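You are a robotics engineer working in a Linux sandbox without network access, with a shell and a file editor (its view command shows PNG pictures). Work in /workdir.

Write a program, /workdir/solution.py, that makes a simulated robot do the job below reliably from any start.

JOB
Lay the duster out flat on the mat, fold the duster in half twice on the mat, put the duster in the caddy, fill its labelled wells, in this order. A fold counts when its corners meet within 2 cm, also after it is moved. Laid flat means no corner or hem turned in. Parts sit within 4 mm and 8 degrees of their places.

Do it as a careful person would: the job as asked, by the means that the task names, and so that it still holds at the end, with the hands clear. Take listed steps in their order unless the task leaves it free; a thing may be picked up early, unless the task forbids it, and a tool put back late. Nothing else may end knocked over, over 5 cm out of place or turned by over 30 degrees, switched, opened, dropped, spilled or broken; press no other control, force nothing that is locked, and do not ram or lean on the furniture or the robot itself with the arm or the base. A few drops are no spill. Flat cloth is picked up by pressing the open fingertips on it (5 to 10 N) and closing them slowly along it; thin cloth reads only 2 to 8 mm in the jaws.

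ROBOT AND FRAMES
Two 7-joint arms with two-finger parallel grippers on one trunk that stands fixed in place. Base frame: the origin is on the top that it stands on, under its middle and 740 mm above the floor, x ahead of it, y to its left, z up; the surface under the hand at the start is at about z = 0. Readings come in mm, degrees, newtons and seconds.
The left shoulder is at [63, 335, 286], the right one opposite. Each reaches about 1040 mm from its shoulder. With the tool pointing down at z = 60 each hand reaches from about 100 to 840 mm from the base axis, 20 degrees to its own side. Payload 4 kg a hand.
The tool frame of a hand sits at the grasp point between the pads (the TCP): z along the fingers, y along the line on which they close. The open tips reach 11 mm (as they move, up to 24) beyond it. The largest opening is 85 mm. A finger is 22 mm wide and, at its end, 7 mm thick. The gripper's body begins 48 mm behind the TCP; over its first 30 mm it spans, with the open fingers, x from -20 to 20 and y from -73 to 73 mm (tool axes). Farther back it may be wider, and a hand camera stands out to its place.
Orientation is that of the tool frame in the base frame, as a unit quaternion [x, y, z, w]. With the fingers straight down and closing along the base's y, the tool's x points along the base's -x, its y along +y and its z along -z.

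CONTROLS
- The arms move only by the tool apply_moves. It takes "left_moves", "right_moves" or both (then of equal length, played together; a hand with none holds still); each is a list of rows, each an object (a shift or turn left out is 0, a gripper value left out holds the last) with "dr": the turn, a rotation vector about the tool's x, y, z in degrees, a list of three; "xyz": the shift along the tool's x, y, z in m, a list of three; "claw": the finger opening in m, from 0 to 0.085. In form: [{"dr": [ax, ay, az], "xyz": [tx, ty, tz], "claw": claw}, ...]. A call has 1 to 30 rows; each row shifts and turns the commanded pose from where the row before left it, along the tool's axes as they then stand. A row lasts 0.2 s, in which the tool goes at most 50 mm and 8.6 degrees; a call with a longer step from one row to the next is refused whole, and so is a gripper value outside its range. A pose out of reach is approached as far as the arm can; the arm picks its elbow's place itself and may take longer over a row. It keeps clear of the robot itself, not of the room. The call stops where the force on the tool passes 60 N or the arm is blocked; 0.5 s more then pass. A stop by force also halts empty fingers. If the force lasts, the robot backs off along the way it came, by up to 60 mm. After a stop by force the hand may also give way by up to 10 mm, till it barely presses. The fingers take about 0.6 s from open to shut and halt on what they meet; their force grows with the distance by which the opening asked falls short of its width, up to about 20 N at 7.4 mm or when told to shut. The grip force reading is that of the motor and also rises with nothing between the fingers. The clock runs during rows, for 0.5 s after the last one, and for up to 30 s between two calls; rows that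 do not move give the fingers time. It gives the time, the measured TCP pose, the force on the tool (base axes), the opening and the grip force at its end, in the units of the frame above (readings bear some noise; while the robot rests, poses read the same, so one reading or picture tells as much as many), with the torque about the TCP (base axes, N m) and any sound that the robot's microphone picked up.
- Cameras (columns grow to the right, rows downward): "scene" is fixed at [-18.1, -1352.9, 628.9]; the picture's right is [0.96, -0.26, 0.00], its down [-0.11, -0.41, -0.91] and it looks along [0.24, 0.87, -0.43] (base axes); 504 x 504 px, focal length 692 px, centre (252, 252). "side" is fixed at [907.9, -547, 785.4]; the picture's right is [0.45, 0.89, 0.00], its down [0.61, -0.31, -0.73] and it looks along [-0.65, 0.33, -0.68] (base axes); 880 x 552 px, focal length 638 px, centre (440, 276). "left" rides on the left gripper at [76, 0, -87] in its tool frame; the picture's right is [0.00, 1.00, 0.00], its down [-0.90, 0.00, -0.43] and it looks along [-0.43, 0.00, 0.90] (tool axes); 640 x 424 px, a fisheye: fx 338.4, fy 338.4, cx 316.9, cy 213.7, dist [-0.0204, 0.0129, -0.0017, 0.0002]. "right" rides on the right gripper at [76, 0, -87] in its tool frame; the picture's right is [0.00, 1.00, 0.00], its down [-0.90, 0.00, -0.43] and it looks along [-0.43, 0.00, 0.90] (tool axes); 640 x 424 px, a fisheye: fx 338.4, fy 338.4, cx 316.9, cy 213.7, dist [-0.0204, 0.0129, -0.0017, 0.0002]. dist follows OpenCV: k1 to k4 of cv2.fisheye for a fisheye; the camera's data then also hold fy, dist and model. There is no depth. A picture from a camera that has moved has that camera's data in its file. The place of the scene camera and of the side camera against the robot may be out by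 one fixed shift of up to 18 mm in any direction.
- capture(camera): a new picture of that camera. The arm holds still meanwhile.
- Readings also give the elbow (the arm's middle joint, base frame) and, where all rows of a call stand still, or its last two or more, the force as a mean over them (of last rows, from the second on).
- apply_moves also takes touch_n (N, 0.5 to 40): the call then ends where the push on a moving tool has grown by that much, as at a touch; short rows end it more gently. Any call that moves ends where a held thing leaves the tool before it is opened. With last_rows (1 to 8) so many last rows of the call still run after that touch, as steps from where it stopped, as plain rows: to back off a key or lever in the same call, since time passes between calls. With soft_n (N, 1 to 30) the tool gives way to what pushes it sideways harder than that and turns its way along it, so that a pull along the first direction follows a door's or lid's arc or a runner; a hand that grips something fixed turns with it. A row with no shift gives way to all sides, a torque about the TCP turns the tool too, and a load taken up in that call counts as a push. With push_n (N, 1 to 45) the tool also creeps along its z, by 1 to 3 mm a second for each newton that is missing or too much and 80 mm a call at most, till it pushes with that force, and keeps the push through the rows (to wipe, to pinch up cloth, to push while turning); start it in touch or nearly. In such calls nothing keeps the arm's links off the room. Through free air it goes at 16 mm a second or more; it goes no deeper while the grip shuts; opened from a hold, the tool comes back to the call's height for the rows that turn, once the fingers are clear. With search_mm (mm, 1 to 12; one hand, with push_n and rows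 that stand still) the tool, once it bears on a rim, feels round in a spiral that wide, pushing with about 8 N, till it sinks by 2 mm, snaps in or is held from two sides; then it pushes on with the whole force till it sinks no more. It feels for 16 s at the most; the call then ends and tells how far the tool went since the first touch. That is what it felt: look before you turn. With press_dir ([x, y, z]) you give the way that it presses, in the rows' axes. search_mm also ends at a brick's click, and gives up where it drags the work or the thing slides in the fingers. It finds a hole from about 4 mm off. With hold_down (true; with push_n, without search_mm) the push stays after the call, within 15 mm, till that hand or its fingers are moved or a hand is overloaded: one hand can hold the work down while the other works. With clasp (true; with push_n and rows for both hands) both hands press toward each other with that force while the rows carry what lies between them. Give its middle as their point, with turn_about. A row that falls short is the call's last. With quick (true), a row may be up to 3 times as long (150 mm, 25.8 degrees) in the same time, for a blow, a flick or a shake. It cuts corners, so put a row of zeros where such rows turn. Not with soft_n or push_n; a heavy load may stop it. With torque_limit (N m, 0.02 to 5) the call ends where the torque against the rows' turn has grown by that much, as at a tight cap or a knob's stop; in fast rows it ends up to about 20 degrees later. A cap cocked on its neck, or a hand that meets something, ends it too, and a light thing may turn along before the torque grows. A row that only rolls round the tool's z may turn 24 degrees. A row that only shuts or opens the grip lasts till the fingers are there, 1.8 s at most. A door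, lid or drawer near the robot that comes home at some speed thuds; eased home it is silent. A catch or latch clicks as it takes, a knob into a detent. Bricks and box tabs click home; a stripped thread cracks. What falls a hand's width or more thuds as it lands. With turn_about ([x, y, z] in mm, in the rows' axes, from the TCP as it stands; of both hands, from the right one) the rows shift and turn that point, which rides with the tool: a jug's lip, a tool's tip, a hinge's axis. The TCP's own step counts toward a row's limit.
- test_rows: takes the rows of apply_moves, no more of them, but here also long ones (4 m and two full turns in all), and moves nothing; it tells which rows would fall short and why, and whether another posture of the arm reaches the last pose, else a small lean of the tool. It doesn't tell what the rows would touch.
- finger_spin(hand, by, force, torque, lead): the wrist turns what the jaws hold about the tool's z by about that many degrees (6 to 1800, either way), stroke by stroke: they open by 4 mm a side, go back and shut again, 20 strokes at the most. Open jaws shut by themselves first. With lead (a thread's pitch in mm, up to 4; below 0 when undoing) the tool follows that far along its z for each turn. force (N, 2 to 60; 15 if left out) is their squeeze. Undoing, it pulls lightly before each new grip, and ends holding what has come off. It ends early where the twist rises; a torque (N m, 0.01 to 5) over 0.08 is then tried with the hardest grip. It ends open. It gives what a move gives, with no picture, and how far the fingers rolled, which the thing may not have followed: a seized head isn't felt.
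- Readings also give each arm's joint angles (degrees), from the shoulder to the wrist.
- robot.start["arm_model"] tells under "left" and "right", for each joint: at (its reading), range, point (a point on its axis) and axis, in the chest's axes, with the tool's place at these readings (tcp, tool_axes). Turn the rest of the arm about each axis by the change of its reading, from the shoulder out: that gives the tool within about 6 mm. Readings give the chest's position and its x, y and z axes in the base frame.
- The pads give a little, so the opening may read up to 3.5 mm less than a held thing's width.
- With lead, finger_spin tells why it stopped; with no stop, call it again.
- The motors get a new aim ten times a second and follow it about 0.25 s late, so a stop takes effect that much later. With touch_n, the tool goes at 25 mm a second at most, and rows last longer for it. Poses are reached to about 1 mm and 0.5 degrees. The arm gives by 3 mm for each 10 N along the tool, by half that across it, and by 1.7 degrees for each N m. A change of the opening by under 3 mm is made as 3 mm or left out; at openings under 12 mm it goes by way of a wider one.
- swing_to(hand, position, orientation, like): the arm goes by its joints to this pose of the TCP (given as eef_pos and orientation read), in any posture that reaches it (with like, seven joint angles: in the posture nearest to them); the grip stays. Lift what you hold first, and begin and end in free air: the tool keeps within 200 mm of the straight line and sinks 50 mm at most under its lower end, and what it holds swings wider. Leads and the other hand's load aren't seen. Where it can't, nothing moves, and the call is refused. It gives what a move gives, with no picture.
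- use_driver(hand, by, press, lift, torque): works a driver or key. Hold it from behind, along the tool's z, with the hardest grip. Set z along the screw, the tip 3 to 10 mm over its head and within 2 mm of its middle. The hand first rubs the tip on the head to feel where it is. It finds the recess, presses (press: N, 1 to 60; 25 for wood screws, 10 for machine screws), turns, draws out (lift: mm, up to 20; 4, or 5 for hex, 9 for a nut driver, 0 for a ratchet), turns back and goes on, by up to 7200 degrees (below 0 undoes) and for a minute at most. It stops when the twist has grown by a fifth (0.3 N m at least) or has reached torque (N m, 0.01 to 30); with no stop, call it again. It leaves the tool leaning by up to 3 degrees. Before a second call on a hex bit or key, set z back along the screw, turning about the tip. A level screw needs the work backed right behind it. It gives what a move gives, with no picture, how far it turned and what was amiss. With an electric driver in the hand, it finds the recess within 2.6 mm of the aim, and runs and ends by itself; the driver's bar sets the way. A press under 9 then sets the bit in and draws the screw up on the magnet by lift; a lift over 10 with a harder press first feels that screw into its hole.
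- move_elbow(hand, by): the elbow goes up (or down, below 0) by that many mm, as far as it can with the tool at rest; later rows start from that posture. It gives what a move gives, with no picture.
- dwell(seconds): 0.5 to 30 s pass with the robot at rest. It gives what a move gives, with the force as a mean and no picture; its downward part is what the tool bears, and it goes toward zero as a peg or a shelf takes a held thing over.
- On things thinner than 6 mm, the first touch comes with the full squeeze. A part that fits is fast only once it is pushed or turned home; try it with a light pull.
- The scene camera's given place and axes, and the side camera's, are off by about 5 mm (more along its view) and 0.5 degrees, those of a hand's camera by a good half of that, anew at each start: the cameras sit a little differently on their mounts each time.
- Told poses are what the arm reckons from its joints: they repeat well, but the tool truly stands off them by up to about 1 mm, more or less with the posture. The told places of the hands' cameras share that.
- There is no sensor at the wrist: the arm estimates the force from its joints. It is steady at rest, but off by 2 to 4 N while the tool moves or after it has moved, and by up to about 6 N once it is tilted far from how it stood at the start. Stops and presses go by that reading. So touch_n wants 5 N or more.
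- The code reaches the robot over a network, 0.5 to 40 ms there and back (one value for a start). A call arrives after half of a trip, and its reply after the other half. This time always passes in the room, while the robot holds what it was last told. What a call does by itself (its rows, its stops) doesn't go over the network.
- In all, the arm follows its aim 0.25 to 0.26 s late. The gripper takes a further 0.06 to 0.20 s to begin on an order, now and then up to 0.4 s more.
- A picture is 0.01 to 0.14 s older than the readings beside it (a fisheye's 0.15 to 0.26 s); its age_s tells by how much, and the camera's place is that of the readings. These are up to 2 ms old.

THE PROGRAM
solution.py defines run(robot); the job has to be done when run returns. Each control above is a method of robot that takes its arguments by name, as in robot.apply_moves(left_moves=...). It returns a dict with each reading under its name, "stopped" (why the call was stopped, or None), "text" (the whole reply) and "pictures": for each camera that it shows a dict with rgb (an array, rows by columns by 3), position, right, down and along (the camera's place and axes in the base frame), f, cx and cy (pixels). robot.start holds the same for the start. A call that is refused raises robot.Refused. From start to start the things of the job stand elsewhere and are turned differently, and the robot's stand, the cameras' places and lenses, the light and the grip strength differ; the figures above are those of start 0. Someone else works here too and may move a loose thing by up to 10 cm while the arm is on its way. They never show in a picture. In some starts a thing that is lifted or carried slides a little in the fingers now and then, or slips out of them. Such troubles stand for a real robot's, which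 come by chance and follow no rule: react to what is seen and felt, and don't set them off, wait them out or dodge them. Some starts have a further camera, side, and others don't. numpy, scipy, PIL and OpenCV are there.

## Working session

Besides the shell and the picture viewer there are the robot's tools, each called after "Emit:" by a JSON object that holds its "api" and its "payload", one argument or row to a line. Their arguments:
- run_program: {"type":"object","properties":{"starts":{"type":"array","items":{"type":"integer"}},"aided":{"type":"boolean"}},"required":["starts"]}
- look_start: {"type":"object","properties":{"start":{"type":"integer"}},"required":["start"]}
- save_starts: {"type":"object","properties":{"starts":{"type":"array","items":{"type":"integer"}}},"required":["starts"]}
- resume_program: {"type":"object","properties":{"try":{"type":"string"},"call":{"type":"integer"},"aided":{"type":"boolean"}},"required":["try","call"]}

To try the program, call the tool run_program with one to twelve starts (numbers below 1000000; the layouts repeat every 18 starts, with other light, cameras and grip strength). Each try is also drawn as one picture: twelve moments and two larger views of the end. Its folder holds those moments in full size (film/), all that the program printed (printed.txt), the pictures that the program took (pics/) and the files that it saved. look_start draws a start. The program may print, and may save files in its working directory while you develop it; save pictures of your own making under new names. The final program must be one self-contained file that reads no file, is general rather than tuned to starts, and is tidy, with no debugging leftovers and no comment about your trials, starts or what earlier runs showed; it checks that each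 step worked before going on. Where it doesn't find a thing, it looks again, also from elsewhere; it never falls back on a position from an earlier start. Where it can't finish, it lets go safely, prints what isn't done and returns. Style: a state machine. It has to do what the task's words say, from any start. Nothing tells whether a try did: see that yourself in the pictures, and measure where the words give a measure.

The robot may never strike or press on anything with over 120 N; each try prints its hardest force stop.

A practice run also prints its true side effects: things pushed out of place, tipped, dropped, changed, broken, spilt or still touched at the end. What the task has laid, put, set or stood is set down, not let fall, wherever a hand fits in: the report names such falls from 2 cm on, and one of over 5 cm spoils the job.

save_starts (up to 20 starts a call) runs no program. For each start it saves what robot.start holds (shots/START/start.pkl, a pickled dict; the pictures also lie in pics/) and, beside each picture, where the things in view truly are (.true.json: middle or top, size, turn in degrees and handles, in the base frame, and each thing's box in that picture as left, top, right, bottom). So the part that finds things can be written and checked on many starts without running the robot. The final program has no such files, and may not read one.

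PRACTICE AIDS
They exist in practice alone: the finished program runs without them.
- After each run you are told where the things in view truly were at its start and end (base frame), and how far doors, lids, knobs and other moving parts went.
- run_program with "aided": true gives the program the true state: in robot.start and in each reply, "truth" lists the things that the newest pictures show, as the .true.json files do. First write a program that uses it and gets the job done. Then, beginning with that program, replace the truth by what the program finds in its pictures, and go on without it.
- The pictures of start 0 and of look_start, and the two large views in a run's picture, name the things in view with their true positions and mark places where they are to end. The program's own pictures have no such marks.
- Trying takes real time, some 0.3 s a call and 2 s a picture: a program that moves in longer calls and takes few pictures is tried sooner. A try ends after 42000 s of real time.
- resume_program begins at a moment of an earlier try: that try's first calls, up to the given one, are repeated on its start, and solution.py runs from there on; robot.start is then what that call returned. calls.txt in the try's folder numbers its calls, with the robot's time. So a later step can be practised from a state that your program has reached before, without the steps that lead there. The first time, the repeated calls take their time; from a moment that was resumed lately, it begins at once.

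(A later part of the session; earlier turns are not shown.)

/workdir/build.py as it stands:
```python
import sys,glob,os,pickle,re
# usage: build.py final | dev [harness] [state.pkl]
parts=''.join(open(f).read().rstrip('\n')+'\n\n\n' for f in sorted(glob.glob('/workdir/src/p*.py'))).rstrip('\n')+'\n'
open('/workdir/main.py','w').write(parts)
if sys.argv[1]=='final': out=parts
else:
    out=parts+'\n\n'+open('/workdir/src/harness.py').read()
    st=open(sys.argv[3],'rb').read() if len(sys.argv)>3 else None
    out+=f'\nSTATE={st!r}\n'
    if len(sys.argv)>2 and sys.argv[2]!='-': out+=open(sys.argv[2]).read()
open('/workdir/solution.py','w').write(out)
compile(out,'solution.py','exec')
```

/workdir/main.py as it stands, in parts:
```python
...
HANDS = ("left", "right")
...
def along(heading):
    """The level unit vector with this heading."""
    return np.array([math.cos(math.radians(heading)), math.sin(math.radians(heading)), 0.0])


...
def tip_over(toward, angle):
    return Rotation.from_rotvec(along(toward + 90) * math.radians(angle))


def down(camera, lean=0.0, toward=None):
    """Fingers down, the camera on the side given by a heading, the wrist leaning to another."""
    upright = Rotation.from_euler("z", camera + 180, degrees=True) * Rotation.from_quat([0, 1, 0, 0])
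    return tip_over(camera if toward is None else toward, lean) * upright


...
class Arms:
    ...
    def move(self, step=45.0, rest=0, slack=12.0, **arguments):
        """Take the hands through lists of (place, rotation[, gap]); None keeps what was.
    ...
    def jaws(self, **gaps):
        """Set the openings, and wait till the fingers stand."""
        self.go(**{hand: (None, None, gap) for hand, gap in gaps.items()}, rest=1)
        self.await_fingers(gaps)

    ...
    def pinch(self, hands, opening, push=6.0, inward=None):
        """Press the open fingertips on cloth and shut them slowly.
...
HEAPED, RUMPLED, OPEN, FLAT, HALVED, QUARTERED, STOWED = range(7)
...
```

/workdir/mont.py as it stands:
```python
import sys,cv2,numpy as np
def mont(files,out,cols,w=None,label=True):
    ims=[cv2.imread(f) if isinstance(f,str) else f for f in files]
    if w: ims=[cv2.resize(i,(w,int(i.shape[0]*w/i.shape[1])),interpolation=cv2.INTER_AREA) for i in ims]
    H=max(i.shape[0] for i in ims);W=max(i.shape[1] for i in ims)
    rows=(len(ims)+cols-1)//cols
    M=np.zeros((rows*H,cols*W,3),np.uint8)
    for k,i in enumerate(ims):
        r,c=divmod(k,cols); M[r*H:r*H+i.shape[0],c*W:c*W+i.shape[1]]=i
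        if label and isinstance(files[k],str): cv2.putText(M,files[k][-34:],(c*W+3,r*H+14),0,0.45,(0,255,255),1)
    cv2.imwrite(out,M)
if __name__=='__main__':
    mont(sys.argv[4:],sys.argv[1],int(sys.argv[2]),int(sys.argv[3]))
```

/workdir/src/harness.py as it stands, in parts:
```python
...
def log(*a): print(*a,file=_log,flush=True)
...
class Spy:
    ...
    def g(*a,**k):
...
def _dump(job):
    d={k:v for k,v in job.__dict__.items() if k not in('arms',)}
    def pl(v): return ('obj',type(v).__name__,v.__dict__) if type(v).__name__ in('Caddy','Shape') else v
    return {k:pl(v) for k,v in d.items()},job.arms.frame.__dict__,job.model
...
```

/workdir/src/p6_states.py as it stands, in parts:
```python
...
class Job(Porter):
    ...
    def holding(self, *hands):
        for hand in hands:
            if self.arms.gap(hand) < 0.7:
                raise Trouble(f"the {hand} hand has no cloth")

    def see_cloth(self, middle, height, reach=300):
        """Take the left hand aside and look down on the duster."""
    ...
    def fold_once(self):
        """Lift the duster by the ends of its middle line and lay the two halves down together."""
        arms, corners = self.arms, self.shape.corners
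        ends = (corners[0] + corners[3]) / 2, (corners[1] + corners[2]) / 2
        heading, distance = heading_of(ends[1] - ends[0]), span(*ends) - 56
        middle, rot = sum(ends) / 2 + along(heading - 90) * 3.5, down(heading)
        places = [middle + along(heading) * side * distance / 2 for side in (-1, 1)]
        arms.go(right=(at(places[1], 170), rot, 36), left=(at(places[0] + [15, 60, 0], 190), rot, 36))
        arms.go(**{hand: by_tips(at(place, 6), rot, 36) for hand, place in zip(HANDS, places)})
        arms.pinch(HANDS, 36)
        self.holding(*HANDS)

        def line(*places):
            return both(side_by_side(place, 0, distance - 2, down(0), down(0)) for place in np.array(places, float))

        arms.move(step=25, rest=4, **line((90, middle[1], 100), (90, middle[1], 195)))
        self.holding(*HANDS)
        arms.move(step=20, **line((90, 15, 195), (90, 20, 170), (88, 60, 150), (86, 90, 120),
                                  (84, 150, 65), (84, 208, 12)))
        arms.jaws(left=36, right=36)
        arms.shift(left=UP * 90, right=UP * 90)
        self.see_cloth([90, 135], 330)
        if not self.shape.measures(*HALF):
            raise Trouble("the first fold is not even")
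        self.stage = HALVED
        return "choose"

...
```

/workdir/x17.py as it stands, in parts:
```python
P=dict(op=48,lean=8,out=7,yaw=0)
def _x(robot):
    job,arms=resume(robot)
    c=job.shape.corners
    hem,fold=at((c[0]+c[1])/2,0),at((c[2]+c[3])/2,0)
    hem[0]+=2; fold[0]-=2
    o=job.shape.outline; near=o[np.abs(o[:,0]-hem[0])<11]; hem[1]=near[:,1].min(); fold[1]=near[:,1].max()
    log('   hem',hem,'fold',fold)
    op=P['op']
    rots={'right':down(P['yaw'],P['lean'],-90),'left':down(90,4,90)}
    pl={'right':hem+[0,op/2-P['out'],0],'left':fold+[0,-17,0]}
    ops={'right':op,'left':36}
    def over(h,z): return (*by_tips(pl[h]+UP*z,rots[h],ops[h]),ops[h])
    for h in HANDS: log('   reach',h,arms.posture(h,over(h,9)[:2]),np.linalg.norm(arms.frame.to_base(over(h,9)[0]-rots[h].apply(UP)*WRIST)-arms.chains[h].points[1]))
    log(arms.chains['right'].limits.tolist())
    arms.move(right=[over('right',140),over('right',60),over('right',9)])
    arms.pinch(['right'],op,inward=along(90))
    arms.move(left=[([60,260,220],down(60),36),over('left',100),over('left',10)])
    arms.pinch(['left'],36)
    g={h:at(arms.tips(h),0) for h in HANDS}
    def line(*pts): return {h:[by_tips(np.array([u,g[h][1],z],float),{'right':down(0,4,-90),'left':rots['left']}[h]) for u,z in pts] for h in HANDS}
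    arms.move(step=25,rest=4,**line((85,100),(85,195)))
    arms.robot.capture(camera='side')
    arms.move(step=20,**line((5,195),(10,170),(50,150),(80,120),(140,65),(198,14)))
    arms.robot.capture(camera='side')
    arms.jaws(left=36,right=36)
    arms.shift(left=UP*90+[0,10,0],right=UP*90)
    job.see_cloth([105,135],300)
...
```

Emit:
{"api": "resume_program", "payload": {
  "try": "099_start9",
  "call": 107,
  "aided": true
}}

```text
start 9: the program ran to its end; ended at 228 s after 1 calls; force stops 0; side effects: none; picture: runs/131_start9/film.png
truly, at the start (base frame, mm): duster middle [409.0, -511.0, 17.0], its own corners [[263.0, -524.0, 12.0], [407.0, -664.0, 5.0], [523.0, -552.0, 5.0], [393.0, -367.0, 5.0]], 35% lying open; mat top [110.0, -103.0, 2.0], turned 45.0 degrees; caddy top [407.0, -510.0, 4.0], turned 45.0 degrees; caddy middle [434.0, -483.0, 13.0], turned -45.0 degrees; tool oil dropper middle [206.0, -420.0, 54.0], turned -105.0 degrees; polish tin middle [362.0, -257.0, 23.0], turned 96.0 degrees; grease stick middle [258.0, -356.0, 40.0], turned -135.0 degrees; round brush middle [316.0, -374.0, 53.0], turned -57.0 degrees; short thirty-two socket middle [524.0, -744.0, 19.0], turned 151.0 degrees; deep twenty-four socket middle [584.0, -682.0, 33.0], turned -57.0 degrees; spark plug socket middle [641.0, -624.0, 32.0], turned -66.0 degrees; tall socket extension middle [638.0, -740.0, 63.0], turned -75.0 degrees; deep eighteen socket middle [576.0, -797.0, 33.0], turned 165.0 degrees; deep twenty-seven socket middle [698.0, -679.0, 33.0], turned -60.0 degrees; drive adaptor middle [705.0, -565.0, 20.0], turned -58.0 degrees; short twenty-four socket middle [756.0, -619.0, 19.0], turned 175.0 degrees
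truly, at the end (base frame, mm): duster middle [265.0, -71.0, 4.0], its own corners [[70.0, 0.0, 5.0], [326.0, -255.0, 2.0], [337.0, -255.0, 1.0], [82.0, 0.0, 3.0]], 53% lying open; mat top [110.0, -103.0, 2.0], turned 45.0 degrees; caddy top [407.0, -510.0, 4.0], turned 44.0 degrees; caddy middle [434.0, -483.0, 13.0], turned -46.0 degrees; tool oil dropper middle [596.0, -142.0, 54.0], turned -149.0 degrees; polish tin middle [716.0, -329.0, 23.0], turned 96.0 degrees; grease stick middle [647.0, -195.0, 40.0], turned 135.0 degrees; round brush middle [698.0, -245.0, 53.0], turned -57.0 degrees
```

```bash
cd /workdir && R=$(ls runs | tail -1); grep -v -E 'true|capture' runs/$R/log.txt | sed -E 's/ +/ /g; s/, /,/g; s/J=\[[^]]*\]//' | cut -c1-170 | head -40; python mont.py a.png 3 600 runs/$R/pics/*.png
```

```text
 hem [82.8 39. 0. ] fold [ 88.2 219. 0. ]
 reach left (array([ 50.6,39.5,-0.3,109.3,-7.4,31. ,-89.7]),np.float64(0.0002816952370863686)) 433.964374634287
 reach right (array([ 57.9,29.1,1.8,145. ,-5.7,-6.9,-95.5]),np.float64(59.27015825228445)) 222.1191012388825
[[-175.0,175.0],[-126.0,126.0],[-175.0,175.0],[2.0,145.0],[-175.0,175.0],[-117.0,117.0],[-175.0,175.0]]
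#108 t=228.1 ap r [80.3 54.2 80.6] F=[ 1. 1.6 -1.2] gap=48.4  
 > right hand out of reach,approached as far as the arm can: row 15 (row 15: joint 4,7 at its end (1 is at the shoulder); short by 25.0 mm and 0.0 degrees) right joints a
 own [[-101,45,5],[260,45,2],[268,53,1],[-93,53,3]] D 369/369 open 0.53 top 18.0
Traceback (most recent call last):
 File "solution.py",line 1809,in run
 try: f(robot)
 ~^^^^^^^
 File "solution.py",line 1829,in _x
 arms.move(right=[over('right',140),over('right',60),over('right',9)])
 ~~~~~~~~~^^^^^^^^^^^^^^^^^^^^^^^^^^^^^^^^^^^^^^^^^^^^^^^^^^^^^^^^^^^^
 File "solution.py",line 234,in move
 raise Trouble("a move fell short of its pose")
<run_path>.Trouble: a move fell short of its pose

[ WARN:0@0.008] global loadsave.cpp:275 findDecoder imread_('runs/131_start9/pics/*.png'): can't open/read file: check file path/integrity
Traceback (most recent call last):
  File "/workdir/mont.py", line 13, in <module>
    mont(sys.argv[4:],sys.argv[1],int(sys.argv[2]),int(sys.argv[3]))
    ~~~~^^^^^^^^^^^^^^^^^^^^^^^^^^^^^^^^^^^^^^^^^^^^^^^^^^^^^^^^^^^^
  File "/workdir/mont.py", line 4, in mont
    if w: ims=[cv2.resize(i,(w,int(i.shape[0]*w/i.shape[1])),interpolation=cv2.INTER_AREA) for i in ims]
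                                   ^^^^^^^
AttributeError: 'NoneType' object has no attribute 'shape'
```

```bash
cd /workdir && python - <<'E'
p='src/p6_states.py'; s=open(p).read()
old=s[s.index("        arms.move(step=20, **line((90, 15, 195)"):s.index("        arms.jaws(left=36, right=36)")]
s=s.replace(old,'''        arms.move(step=20, **line((86, 33, 195), (86, 38, 170), (84, 78, 150), (82, 108, 120),
                                  (80, 168, 65), (80, 226, 12)))
''').replace("self.see_cloth([90, 135], 330)","self.see_cloth([85, 150], 330)")
open(p,'w').write(s)
s=open('x17.py').read()
s=s.replace("    c=job.shape.corners\n","    if job.stage==FLAT: job.fold_once()\n    pickle.dump(('fold_twice',arms.robot.n,(lambda d:({k:v for k,v in d[0].items() if not callable(v)},)+d[1:])(_dump(job))),open(f'state_{arms.robot.n:03d}_fold_twice.pkl','wb'))\n    c=job.shape.corners\n")
s=s.replace("down(P['yaw'],P['lean'],-90)","tip_over(180,4)*down(P['yaw'],P['lean'],-90)").replace("lean=8","lean=7")
s=s.replace("    log(arms.chains['right'].limits.tolist())\n","")
s=s.replace("{'right':down(0,4,-90),'left':rots['left']}","{'right':down(0,2,-90),'left':rots['left']}")
s=s.replace("np.array([u,g[h][1],z],float)","np.array([u,g[h][1]-(14 if u!=85 else 0),z],float)")
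open('x17.py','w').write(s)
E
python build.py dev x17.py runs/099_start9/state_097_fold_once.pkl
```

```text
(no output)
```

Emit:
{"api": "resume_program", "payload": {
  "try": "099_start9",
  "call": 97,
  "aided": true
}}

```text
start 9: the program ran to its end; ended at 253 s after 23 calls; force stops 0; side effects: none; picture: runs/132_start9/film.png
truly, at the start (base frame, mm): duster middle [409.0, -511.0, 17.0], its own corners [[263.0, -524.0, 12.0], [407.0, -664.0, 5.0], [523.0, -552.0, 5.0], [393.0, -367.0, 5.0]], 35% lying open; mat top [110.0, -103.0, 2.0], turned 45.0 degrees; caddy top [407.0, -510.0, 4.0], turned 45.0 degrees; caddy middle [434.0, -483.0, 13.0], turned -45.0 degrees; tool oil dropper middle [206.0, -420.0, 54.0], turned -105.0 degrees; polish tin middle [362.0, -257.0, 23.0], turned 96.0 degrees; grease stick middle [258.0, -356.0, 40.0], turned -135.0 degrees; round brush middle [316.0, -374.0, 53.0], turned -57.0 degrees; short thirty-two socket middle [524.0, -744.0, 19.0], turned 151.0 degrees; deep twenty-four socket middle [584.0, -682.0, 33.0], turned -57.0 degrees; spark plug socket middle [641.0, -624.0, 32.0], turned -66.0 degrees; tall socket extension middle [638.0, -740.0, 63.0], turned -75.0 degrees; deep eighteen socket middle [576.0, -797.0, 33.0], turned 165.0 degrees; deep twenty-seven socket middle [698.0, -679.0, 33.0], turned -60.0 degrees; drive adaptor middle [705.0, -565.0, 20.0], turned -58.0 degrees; short twenty-four socket middle [756.0, -619.0, 19.0], turned 175.0 degrees
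truly, at the end (base frame, mm): duster middle [261.0, -129.0, 13.0], its own corners [[119.0, -168.0, 3.0], [280.0, -247.0, 3.0], [221.0, -140.0, 17.0], [254.0, -103.0, 11.0]], 29% lying open; mat top [110.0, -103.0, 2.0], turned 45.0 degrees; caddy top [407.0, -510.0, 4.0], turned 44.0 degrees; caddy middle [434.0, -483.0, 13.0], turned -46.0 degrees; tool oil dropper middle [596.0, -142.0, 54.0], turned -149.0 degrees; polish tin middle [716.0, -329.0, 23.0], turned 96.0 degrees; grease stick middle [647.0, -195.0, 40.0], turned 135.0 degrees; round brush middle [698.0, -245.0, 53.0], turned -57.0 degrees
```

```bash
cd /workdir && cat > l3.sh <<'E'
R=${1:-$(ls runs | tail -1)}; grep -v -E 'true|capture|joints allow' runs/$R/log.txt | sed -E 's/ +/ /g; s/, /,/g; s/\[ /[/g; s/J=\[[^]]*\]//; s/F=\[[^]]*\]//; s/ open [0-9.]*//' | cut -c1-150
E
R=$(ls runs | tail -1); sh l3.sh | tail -n +16 | head -44; python mont.py a.png 2 660 runs/$R/pics/*.png
```

```text
#103 t=211.0 ap l [-69.7 226.1 36.5]  gap=36.0  
#103 t=211.0 ap r [226.4 227.7 36.5]  gap=36.0  
 own [[-120,98,3],[238,63,5],[269,74,1],[-93,63,3]] D 389/389 top 29.0
#104 t=211.9 ap l [-69.7 226.4 127.4]  gap=36.0  
#104 t=211.9 ap r [226.4 227.5 126.9]  gap=36.0  
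 own [[-120,98,3],[238,63,5],[269,74,1],[-93,63,3]] D 389/389 top 26.0
#105 t=215.1 ap l [-71.6 270.8 299.1]  gap=85.2  
#105 t=215.1 ap r [84.2 96.5 228. ]  gap=85.2  
#107 t=217.7 sw r [84.3 96.3 228.3]  gap=85.2  
 cloth [[-90,63],[268,74],[270,242],[-92,242]] sides [357.7 168.7 362.6 179. ] area 0.523 blunt [54.5 15.6 14.1 26.9]
 hem [90.8 53. 0. ] fold [87.2 247. 0. ]
 reach left (array([46.9,39.3,-0.3,109.9,-7.4,30.8,-86. ]),np.float64(0.0002862485951765825)) 430.4801178961401
 reach right (array([67.6,29.9,11.2,145. ,5. ,-1.4,-107.7]),np.float64(13.224767092220686)) 244.32956434012723
#108 t=224.4 ap r [88.4 68.2 31. ]  gap=48.4  
#109 t=227.5 ap r [88.2 92.8 28.4]  gap=2.4  
 own [[-116,95,3],[217,62,5],[262,69,1],[-83,61,3]] D 378/378 top 26.0
#110 t=230.8 ap l [85.6 231.6 33.7]  gap=36.4  
#111 t=235.0 ap l [86.3 231.7 27.6]  gap=0.0  
 own [[-115,100,3],[219,68,5],[262,77,1],[-83,66,3]] D 378/378 top 27.0
#112 t=237.9 ap l [82.2 232.6 217.4]  gap=0.0  
#112 t=237.9 ap r [84.7 94. 217.4]  gap=2.4  
 own [[82,-11,49],[59,62,115],[73,90,70],[97,108,60]] D 120/121 top 207.0
#114 t=242.9 ap l [196.2 217.7 38.1]  gap=0.0  
#114 t=242.9 ap r [196.3 82.7 38.1]  gap=2.4  
 own [[59,-38,3],[222,20,3],[105,53,17],[102,103,12]] D 173/173 top 39.0
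#116 t=244.2 ap l [196.2 217.7 38.3]  gap=36.0  
#116 t=244.2 ap r [196.3 82.7 38.2]  gap=36.4  
 own [[53,-39,3],[223,19,3],[105,52,17],[101,103,11]] D 179/179 top 38.0
#117 t=245.4 ap l [196.8 227.2 129.2]  gap=36.0  
#117 t=245.4 ap r [196.4 82.8 128.7]  gap=36.4  
 own [[52,-40,3],[222,18,3],[105,52,17],[102,102,11]] D 179/179 top 38.0
#118 t=248.5 ap l [-72.9 270.2 299.2]  gap=85.2  
#118 t=248.5 ap r [103.2 81. 197.5]  gap=85.2  
#119 t=252.9 sw r [103.1 80.8 197.5]  gap=85.2  
 cloth [[54,-39],[255,99],[164,185],[-26,92]] sides [243.6 124.7 211.1 153.2] area 0.281 blunt [15.3 46.9 44.7 25.3]
```

View /workdir/a.png

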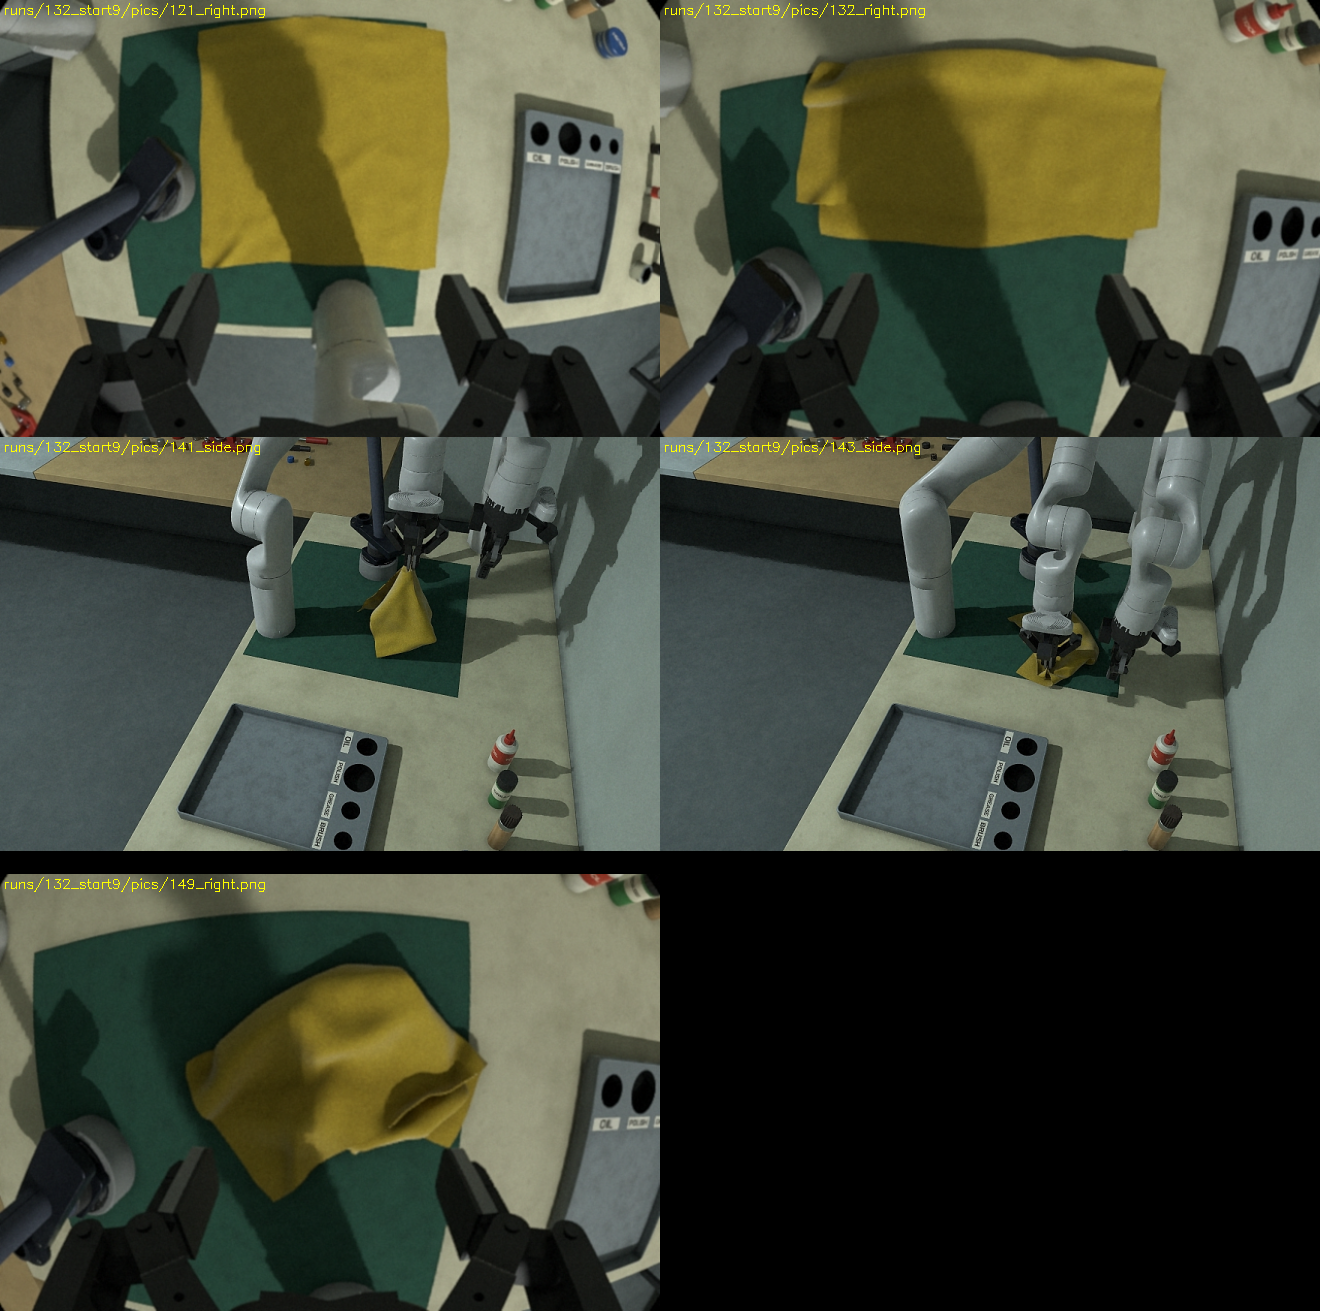

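```bash
cd /workdir && sh l3.sh | head -16; grep -E '^#(99|100|101|102) ' runs/132_start9/log.txt | sed -E 's/ +/ /g' | cut -c1-110; grep -A14 '== fold_once' runs/099_start9/log.txt | grep -E '^#' | sed -E 's/ +/ /g' | cut -c1-90
```

```text
== fold_once after call 97 rt=227 cpu=1
#98 t=191.9 ap l [-54.6 98.6 189.6]  gap=36.4  
#98 t=191.9 ap r [230.1 41. 169. ]  gap=36.0  
 own [[-98,-135,3],[260,-134,1],[262,224,1],[-98,221,5]] D 509/509 top 10.0
#99 t=193.2 ap l [-68.5 38.7 28.4]  gap=36.4  
#99 t=193.2 ap r [230.4 40.8 28.9]  gap=36.0  
#100 t=202.6 ap l [-67.4 39. 27.2]  gap=2.0  
#100 t=202.6 ap r [230.2 41.4 27.2]  gap=2.0  
 own [[-105,-116,3],[257,-117,1],[262,205,1],[-99,201,4]] D 487/487 top 16.0
#101 t=205.5 ap l [-59.7 39.9 216.6]  gap=2.0  
#101 t=205.5 ap r [237.5 40.7 217.4]  gap=2.0  
 own [[-108,46,61],[251,32,28],[277,48,31],[-79,42,17]] D 385/387 top 206.0
#102 t=209.6 ap l [-70.5 225.9 37.6]  gap=2.0  
#102 t=209.6 ap r [226.7 228. 36.7]  gap=2.0  
 own [[-120,98,3],[239,64,5],[269,74,1],[-93,63,3]] D 389/389 top 27.0
#103 t=211.0 ap l [-69.7 226.1 36.5]  gap=36.0  
#99 t=193.2 ap l [-68.5 38.7 28.4] F=[0.9 2.2 0.1] gap=36.4 J=[ 78 36 -10 122 15 23 -55] 
#99 t=193.2 ap r [230.4 40.8 28.9] F=[-0.3 1.8 -0.2] gap=36.0 J=[ 17 30 -5 141 17 9 -83] 
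#100 t=202.6 ap l [-67.4 39. 27.2] F=[0.5 2.1 7. ] gap=2.0 J=[ 78 36 -10 123 15 22 -55] 
#100 t=202.6 ap r [230.2 41.4 27.2] F=[0.1 2.8 4.8] gap=2.0 J=[ 18 31 -4 141 17 8 -82] 
#101 t=205.5 ap l [-59.7 39.9 216.6] F=[ 1.5 1.8 -0.8] gap=2.0 J=[ 69 15 -18 108 5 58 -44] 
#101 t=205.5 ap r [237.5 40.7 217.4] F=[-0.7 0.8 1.9] gap=2.0 J=[ 2 1 -17 124 0 56 -65] 
#102 t=209.6 ap l [-70.5 225.9 37.6] F=[ 1.8 -0.6 0.4] gap=2.0 J=[ 49 29 -7 138 17 13 -26] 
#102 t=209.6 ap r [226.7 228. 36.7] F=[-1.1 1.5 -0.8] gap=2.0 J=[ 22 40 -13 108 16 33 -91] 
#98 t=191.9 ap l [-54. 102.3 189.2] F=[0.3 2. 0. ] gap=36.4 J=[ 60 14 -18 116 6 51 -37] 
#98 t=191.9 ap r [230.3 44.3 168.7] F=[-1.1 0.7 0.4] gap=36.0 J=[ 5 7 -18 129 3 45 -70] 
#99 t=193.4 ap l [-68.4 41.6 29.4] F=[ 1.1 3. -0.2] gap=36.4 J=[ 78 36 -10 123 14 22 -54] 
#99 t=193.4 ap r [230.4 45.8 30.6] F=[-0.6 1.6 0. ] gap=36.0 J=[ 17 30 -5 141 16 9 -82] 
#100 t=206.7 ap l [-67.7 41.9 27.3] F=[-1.3 2.9 8.2] gap=2.0 J=[ 78 36 -9 124 14 22 -54] 
#100 t=206.7 ap r [230.4 45.5 27.2] F=[ 0.7 -0.8 5.6] gap=2.0 J=[ 17 31 -5 141 16 9 -82] 
#101 t=209.7 ap l [-59.9 43.8 217. ] F=[ 0.6 0.9 -0.8] gap=2.0 J=[ 69 14 -18 109 5 58 -44]
#101 t=209.7 ap r [237.1 43.5 217.5] F=[-2.4 2.4 0.4] gap=2.0 J=[ 3 1 -16 124 0 55 -65] 
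```

```bash
cd /workdir && python - <<'E'
p='src/p6_states.py'; s=open(p).read()
s=s.replace("line((90, middle[1], 100), (90, middle[1], 195))","line((102, middle[1], 60), (106, middle[1], 195))")
s=s.replace("line((86, 33, 195), (86, 38, 170),","line((88, 33, 195), (86, 38, 170),")
open(p,'w').write(s)
s=open('x17.py').read()
s=s.replace("'left':down(90,4,90)","'left':down(90)").replace("fold+[0,-17,0]","fold+[0,-24,0]").replace("'left':36}","'left':40}").replace("arms.pinch(['left'],36)","arms.pinch(['left'],40)")
s=s.replace("    g={h:","    job.holding(*HANDS)\n    g={h:")
open('x17.py','w').write(s)
E
python build.py dev x17.py runs/099_start9/state_097_fold_once.pkl
```

```text
(no output)
```

Emit:
{"api": "resume_program", "payload": {
  "try": "099_start9",
  "call": 97,
  "aided": true
}}

```text
start 9: the program ran to its end; ended at 262 s after 23 calls; force stops 0; side effects: none; picture: runs/133_start9/film.png
truly, at the start (base frame, mm): duster middle [409.0, -511.0, 17.0], its own corners [[263.0, -524.0, 12.0], [407.0, -664.0, 5.0], [523.0, -552.0, 5.0], [393.0, -367.0, 5.0]], 35% lying open; mat top [110.0, -103.0, 2.0], turned 45.0 degrees; caddy top [407.0, -510.0, 4.0], turned 45.0 degrees; caddy middle [434.0, -483.0, 13.0], turned -45.0 degrees; tool oil dropper middle [206.0, -420.0, 54.0], turned -105.0 degrees; polish tin middle [362.0, -257.0, 23.0], turned 96.0 degrees; grease stick middle [258.0, -356.0, 40.0], turned -135.0 degrees; round brush middle [316.0, -374.0, 53.0], turned -57.0 degrees; short thirty-two socket middle [524.0, -744.0, 19.0], turned 151.0 degrees; deep twenty-four socket middle [584.0, -682.0, 33.0], turned -57.0 degrees; spark plug socket middle [641.0, -624.0, 32.0], turned -66.0 degrees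; tall socket extension middle [638.0, -740.0, 63.0], turned -75.0 degrees; deep eighteen socket middle [576.0, -797.0, 33.0], turned 165.0 degrees; deep twenty-seven socket middle [698.0, -679.0, 33.0], turned -60.0 degrees; drive adaptor middle [705.0, -565.0, 20.0], turned -58.0 degrees; short twenty-four socket middle [756.0, -619.0, 19.0], turned 175.0 degrees
truly, at the end (base frame, mm): duster middle [315.0, -97.0, 10.0], its own corners [[185.0, -60.0, 3.0], [231.0, -151.0, 3.0], [210.0, -117.0, 3.0], [188.0, -81.0, 3.0]], 29% lying open; mat top [110.0, -103.0, 2.0], turned 45.0 degrees; caddy top [407.0, -510.0, 4.0], turned 44.0 degrees; caddy middle [434.0, -483.0, 13.0], turned -46.0 degrees; tool oil dropper middle [596.0, -142.0, 54.0], turned -149.0 degrees; polish tin middle [716.0, -329.0, 23.0], turned 96.0 degrees; grease stick middle [647.0, -195.0, 40.0], turned 135.0 degrees; round brush middle [698.0, -245.0, 53.0], turned -57.0 degrees
```

```bash
cd /workdir && R=$(ls runs | tail -1); sh l3.sh | grep -v -E 'reach| ap l .*gap=(36|85)|^ *$' | tail -n +6| head -44; python mont.py a.png 2 660 $(ls runs/$R/pics/*.png | tail -4)
```

```text
#100 t=211.3 ap r [229.9 42.2 27.1]  gap=2.0  
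 own [[-104,-114,3],[257,-117,1],[262,206,1],[-98,203,4]] D 486/486 top 19.0
#101 t=214.5 ap l [-43.3 39.7 216.8]  gap=2.4  
#101 t=214.5 ap r [253.1 39.8 218. ]  gap=2.0  
 own [[-95,38,62],[265,32,29],[289,49,32],[-66,45,27]] D 384/385 top 208.0
#102 t=218.8 ap l [-70.5 226.3 37.1]  gap=2.4  
#102 t=218.8 ap r [227.8 226.8 35.8]  gap=2.0  
 own [[-119,93,3],[239,62,5],[267,71,1],[-94,66,4]] D 386/386 top 25.0
#103 t=220.1 ap r [227.8 226.8 35.8]  gap=36.0  
 own [[-119,95,3],[239,62,5],[267,71,1],[-93,66,3]] D 386/386 top 27.0
#104 t=221.2 ap r [227.4 226.4 125.5]  gap=36.0  
 own [[-119,95,3],[239,62,5],[267,71,1],[-93,66,3]] D 386/386 top 20.0
#105 t=224.4 ap r [84.6 97. 228.9]  gap=85.2  
#107 t=227.1 sw r [84.7 97.3 229.3]  gap=85.2  
 cloth [[-102,77],[265,72],[271,241],[-93,243]] sides [366.7 170. 364.1 165.4] area 0.522 blunt [52.3 17. 14.1 30.4]
 hem [83.4 56. 0. ] fold [87.4 248. 0. ]
#108 t=231.0 ap r [80.2 71.3 30.9]  gap=48.4  
#109 t=234.1 ap r [79. 96.4 27.6]  gap=2.8  
 own [[-115,93,3],[231,62,5],[259,69,1],[-84,64,3]] D 375/375 top 21.0
#110 t=237.6 ap l [85.3 224.5 32.2]  gap=40.4  
 own [[-115,93,3],[231,62,5],[259,69,1],[-85,65,3]] D 375/375 top 21.0
#111 t=246.5 ap l [86.4 223.7 27.7]  gap=6.0  
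 own [[-112,116,3],[233,69,5],[260,78,1],[-87,83,3]] D 374/374 top 25.0
#112 t=249.4 ap l [83.7 224.1 216. ]  gap=2.0  
#112 t=249.4 ap r [84.2 98.9 217.6]  gap=2.8  
 own [[23,83,43],[95,71,76],[78,72,52],[52,59,81]] D 73/80 top 212.0
#114 t=254.4 ap l [195.9 210. 37. ]  gap=2.0  
#114 t=254.4 ap r [196.4 85.6 37.7]  gap=2.8  
 own [[25,86,3],[120,52,3],[81,60,3],[41,74,3]] D 101/101 top 38.0
#116 t=255.8 ap r [195.5 85.3 37.8]  gap=36.0  
 own [[23,83,3],[120,52,3],[81,61,3],[40,71,3]] D 102/102 top 36.0
#117 t=256.9 ap r [195.9 84.5 127.8]  gap=36.0  
#118 t=260.1 ap r [104.4 81. 198.8]  gap=85.2  
#120 t=262.4 sw r [104.1 81. 199.3]  gap=85.2  
 cloth [[25,83],[231,61],[222,235],[30,227]] sides [207.5 174.2 192. 143.8] area 0.278 blunt [40.3 24. 25.5 18.4]
```

View /workdir/a.png

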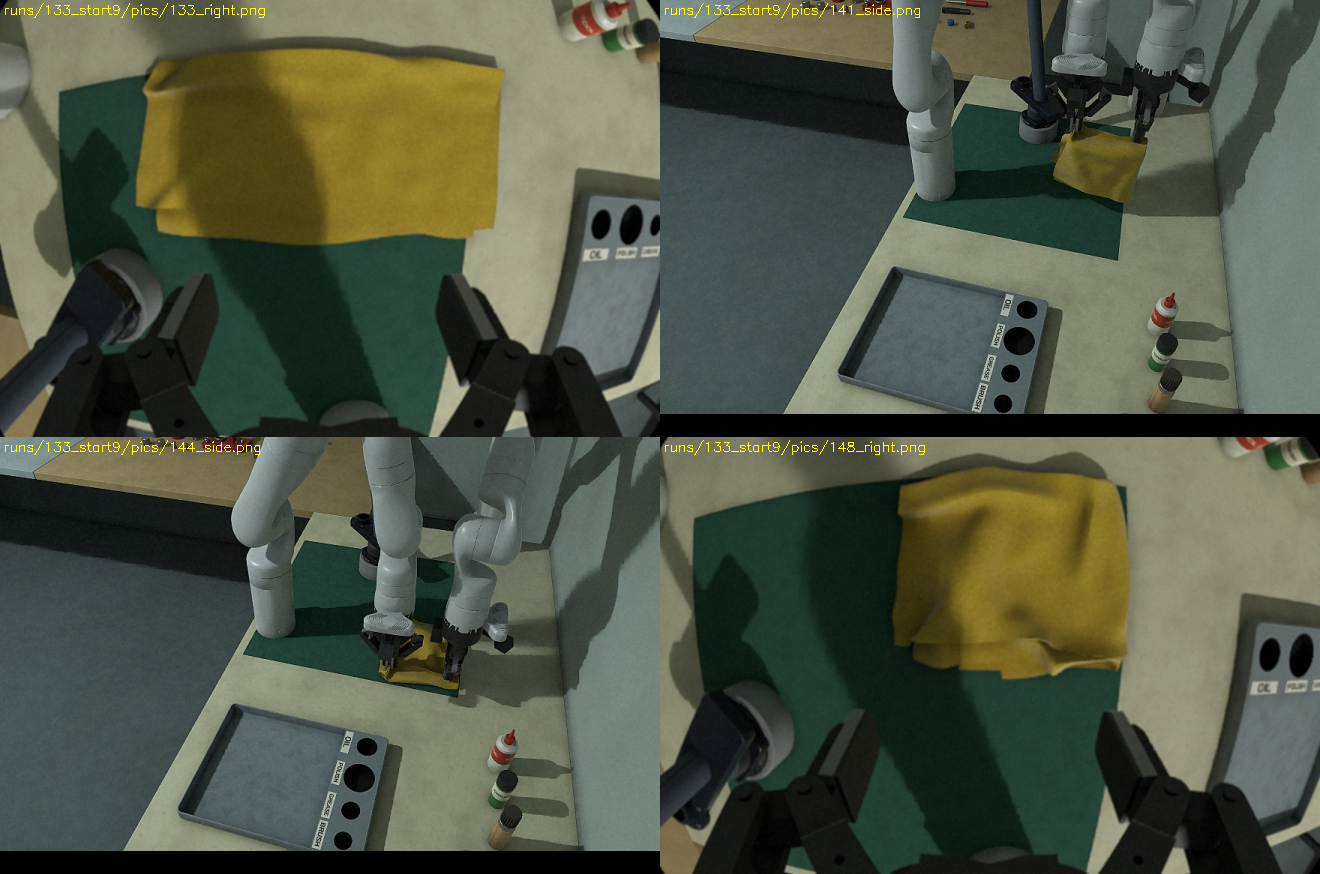

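```bash
cd /workdir && python - <<'E'
p='src/p6_states.py'; s=open(p).read()
s=s.replace("sum(ends) / 2 + along(heading - 90) * 3.5, down(heading)","sum(ends) / 2, down(heading)")
open(p,'w').write(s)
s=open('x17.py').read()
s=s.replace("line((85,100),(85,195))","line((85,100),(85,205))").replace("line((5,195),(10,170),(50,150),(80,120),(140,65),(198,14))","line((-10,205),(-5,172),(45,150),(80,120),(140,65),(198,14))")
open('x17.py','w').write(s)
E
python build.py dev x17.py runs/099_start9/state_097_fold_once.pkl
```

```text
(no output)
```

Emit:
{"api": "resume_program", "payload": {
  "try": "099_start9",
  "call": 97,
  "aided": true
}}

```text
start 9: the program ran to its end; ended at 264 s after 23 calls; force stops 0; side effects: none; picture: runs/134_start9/film.png
truly, at the start (base frame, mm): duster middle [409.0, -511.0, 17.0], its own corners [[263.0, -524.0, 12.0], [407.0, -664.0, 5.0], [523.0, -552.0, 5.0], [393.0, -367.0, 5.0]], 35% lying open; mat top [110.0, -103.0, 2.0], turned 45.0 degrees; caddy top [407.0, -510.0, 4.0], turned 45.0 degrees; caddy middle [434.0, -483.0, 13.0], turned -45.0 degrees; tool oil dropper middle [206.0, -420.0, 54.0], turned -105.0 degrees; polish tin middle [362.0, -257.0, 23.0], turned 96.0 degrees; grease stick middle [258.0, -356.0, 40.0], turned -135.0 degrees; round brush middle [316.0, -374.0, 53.0], turned -57.0 degrees; short thirty-two socket middle [524.0, -744.0, 19.0], turned 151.0 degrees; deep twenty-four socket middle [584.0, -682.0, 33.0], turned -57.0 degrees; spark plug socket middle [641.0, -624.0, 32.0], turned -66.0 degrees; tall socket extension middle [638.0, -740.0, 63.0], turned -75.0 degrees; deep eighteen socket middle [576.0, -797.0, 33.0], turned 165.0 degrees; deep twenty-seven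 socket middle [698.0, -679.0, 33.0], turned -60.0 degrees; drive adaptor middle [705.0, -565.0, 20.0], turned -58.0 degrees; short twenty-four socket middle [756.0, -619.0, 19.0], turned 175.0 degrees
truly, at the end (base frame, mm): duster middle [314.0, -103.0, 8.0], its own corners [[165.0, -87.0, 5.0], [226.0, -151.0, 3.0], [218.0, -126.0, 3.0], [175.0, -88.0, 3.0]], 30% lying open; mat top [110.0, -103.0, 2.0], turned 45.0 degrees; caddy top [407.0, -510.0, 4.0], turned 44.0 degrees; caddy middle [434.0, -483.0, 13.0], turned -46.0 degrees; tool oil dropper middle [596.0, -142.0, 54.0], turned -149.0 degrees; polish tin middle [716.0, -329.0, 23.0], turned 96.0 degrees; grease stick middle [647.0, -195.0, 40.0], turned 135.0 degrees; round brush middle [698.0, -245.0, 53.0], turned -57.0 degrees
```

```bash
cd /workdir && R=$(ls runs | tail -1); sh l3.sh | grep -v -E 'reach| ap l .*gap=(36|85)|^ *$' | tail -n +6| head -44; python mont.py a.png 2 660 $(ls runs/$R/pics/*.png | tail -4)
```

```text
#100 t=212.0 ap r [230.9 45.5 27.1]  gap=2.0  
 own [[-101,-118,3],[260,-115,1],[263,205,1],[-97,200,5]] D 487/487 top 23.0
#101 t=215.2 ap l [-44.3 43.2 216.3]  gap=2.0  
#101 t=215.2 ap r [252.5 44.2 217.6]  gap=2.0  
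 own [[-79,44,30],[279,34,31],[286,52,31],[-71,54,34]] D 365/365 top 209.0
#102 t=219.6 ap l [-70.8 226.5 37.2]  gap=2.0  
#102 t=219.6 ap r [226.8 226.1 35.3]  gap=2.0  
 own [[-107,64,5],[255,62,2],[262,71,1],[-99,72,3]] D 368/368 top 27.0
#103 t=221.0 ap r [226.9 226.1 35.4]  gap=36.0  
 own [[-106,64,5],[255,62,2],[262,71,1],[-99,72,3]] D 368/368 top 17.0
#104 t=221.9 ap r [227.3 225.1 124.9]  gap=36.0  
#105 t=225.1 ap r [83.2 97.7 228.6]  gap=85.2  
#107 t=227.8 sw r [83.4 97.4 228.1]  gap=85.2  
 cloth [[-106,63],[255,63],[269,242],[-98,242]] sides [361. 179.8 367. 179.3] area 0.496 blunt [14.1 26.9 14.1 15.6]
 hem [76.5 59. 0. ] fold [83.9 239. 0. ]
#108 t=231.4 ap r [73.5 73.8 31.5]  gap=48.4  
#109 t=234.5 ap r [72.9 98.5 28. ]  gap=4.8  
 own [[-96,59,5],[242,58,4],[252,68,1],[-89,68,3]] D 348/348 top 25.0
#110 t=237.8 ap l [83.1 216.6 33.1]  gap=39.6  
 own [[-97,60,5],[242,58,4],[252,68,1],[-89,68,3]] D 349/349 top 25.0
#111 t=247.8 ap l [83.5 216. 27.6]  gap=2.4  
 own [[-99,82,4],[245,74,5],[255,85,1],[-92,88,3]] D 354/354 top 25.0
#112 t=250.9 ap l [82.6 215.5 227.4]  gap=2.4  
#112 t=250.9 ap r [83.3 100.6 227.9]  gap=4.4  
 own [[66,47,88],[121,62,75],[116,75,60],[64,59,81]] D 57/64 top 225.0
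#114 t=255.9 ap l [197.4 202.7 38.3]  gap=2.4  
#114 t=255.9 ap r [197.8 86.6 39. ]  gap=4.4  
 own [[29,52,6],[115,49,3],[93,60,3],[37,58,3]] D 86/86 top 36.0
#116 t=257.3 ap r [198.1 87. 39.1]  gap=36.4  
 own [[28,50,5],[116,48,3],[93,60,3],[35,57,3]] D 88/88 top 32.0
#117 t=258.4 ap r [196.9 87.4 129.3]  gap=36.4  
#118 t=261.5 ap r [104.4 80.5 197.9]  gap=84.8  
#120 t=264.0 sw r [104.7 80.5 197.6]  gap=84.8  
 cloth [[30,50],[246,64],[227,240],[29,227]] sides [217.1 176.8 198.4 177. ] area 0.285 blunt [12. 14.2 19.8 12.7]
```

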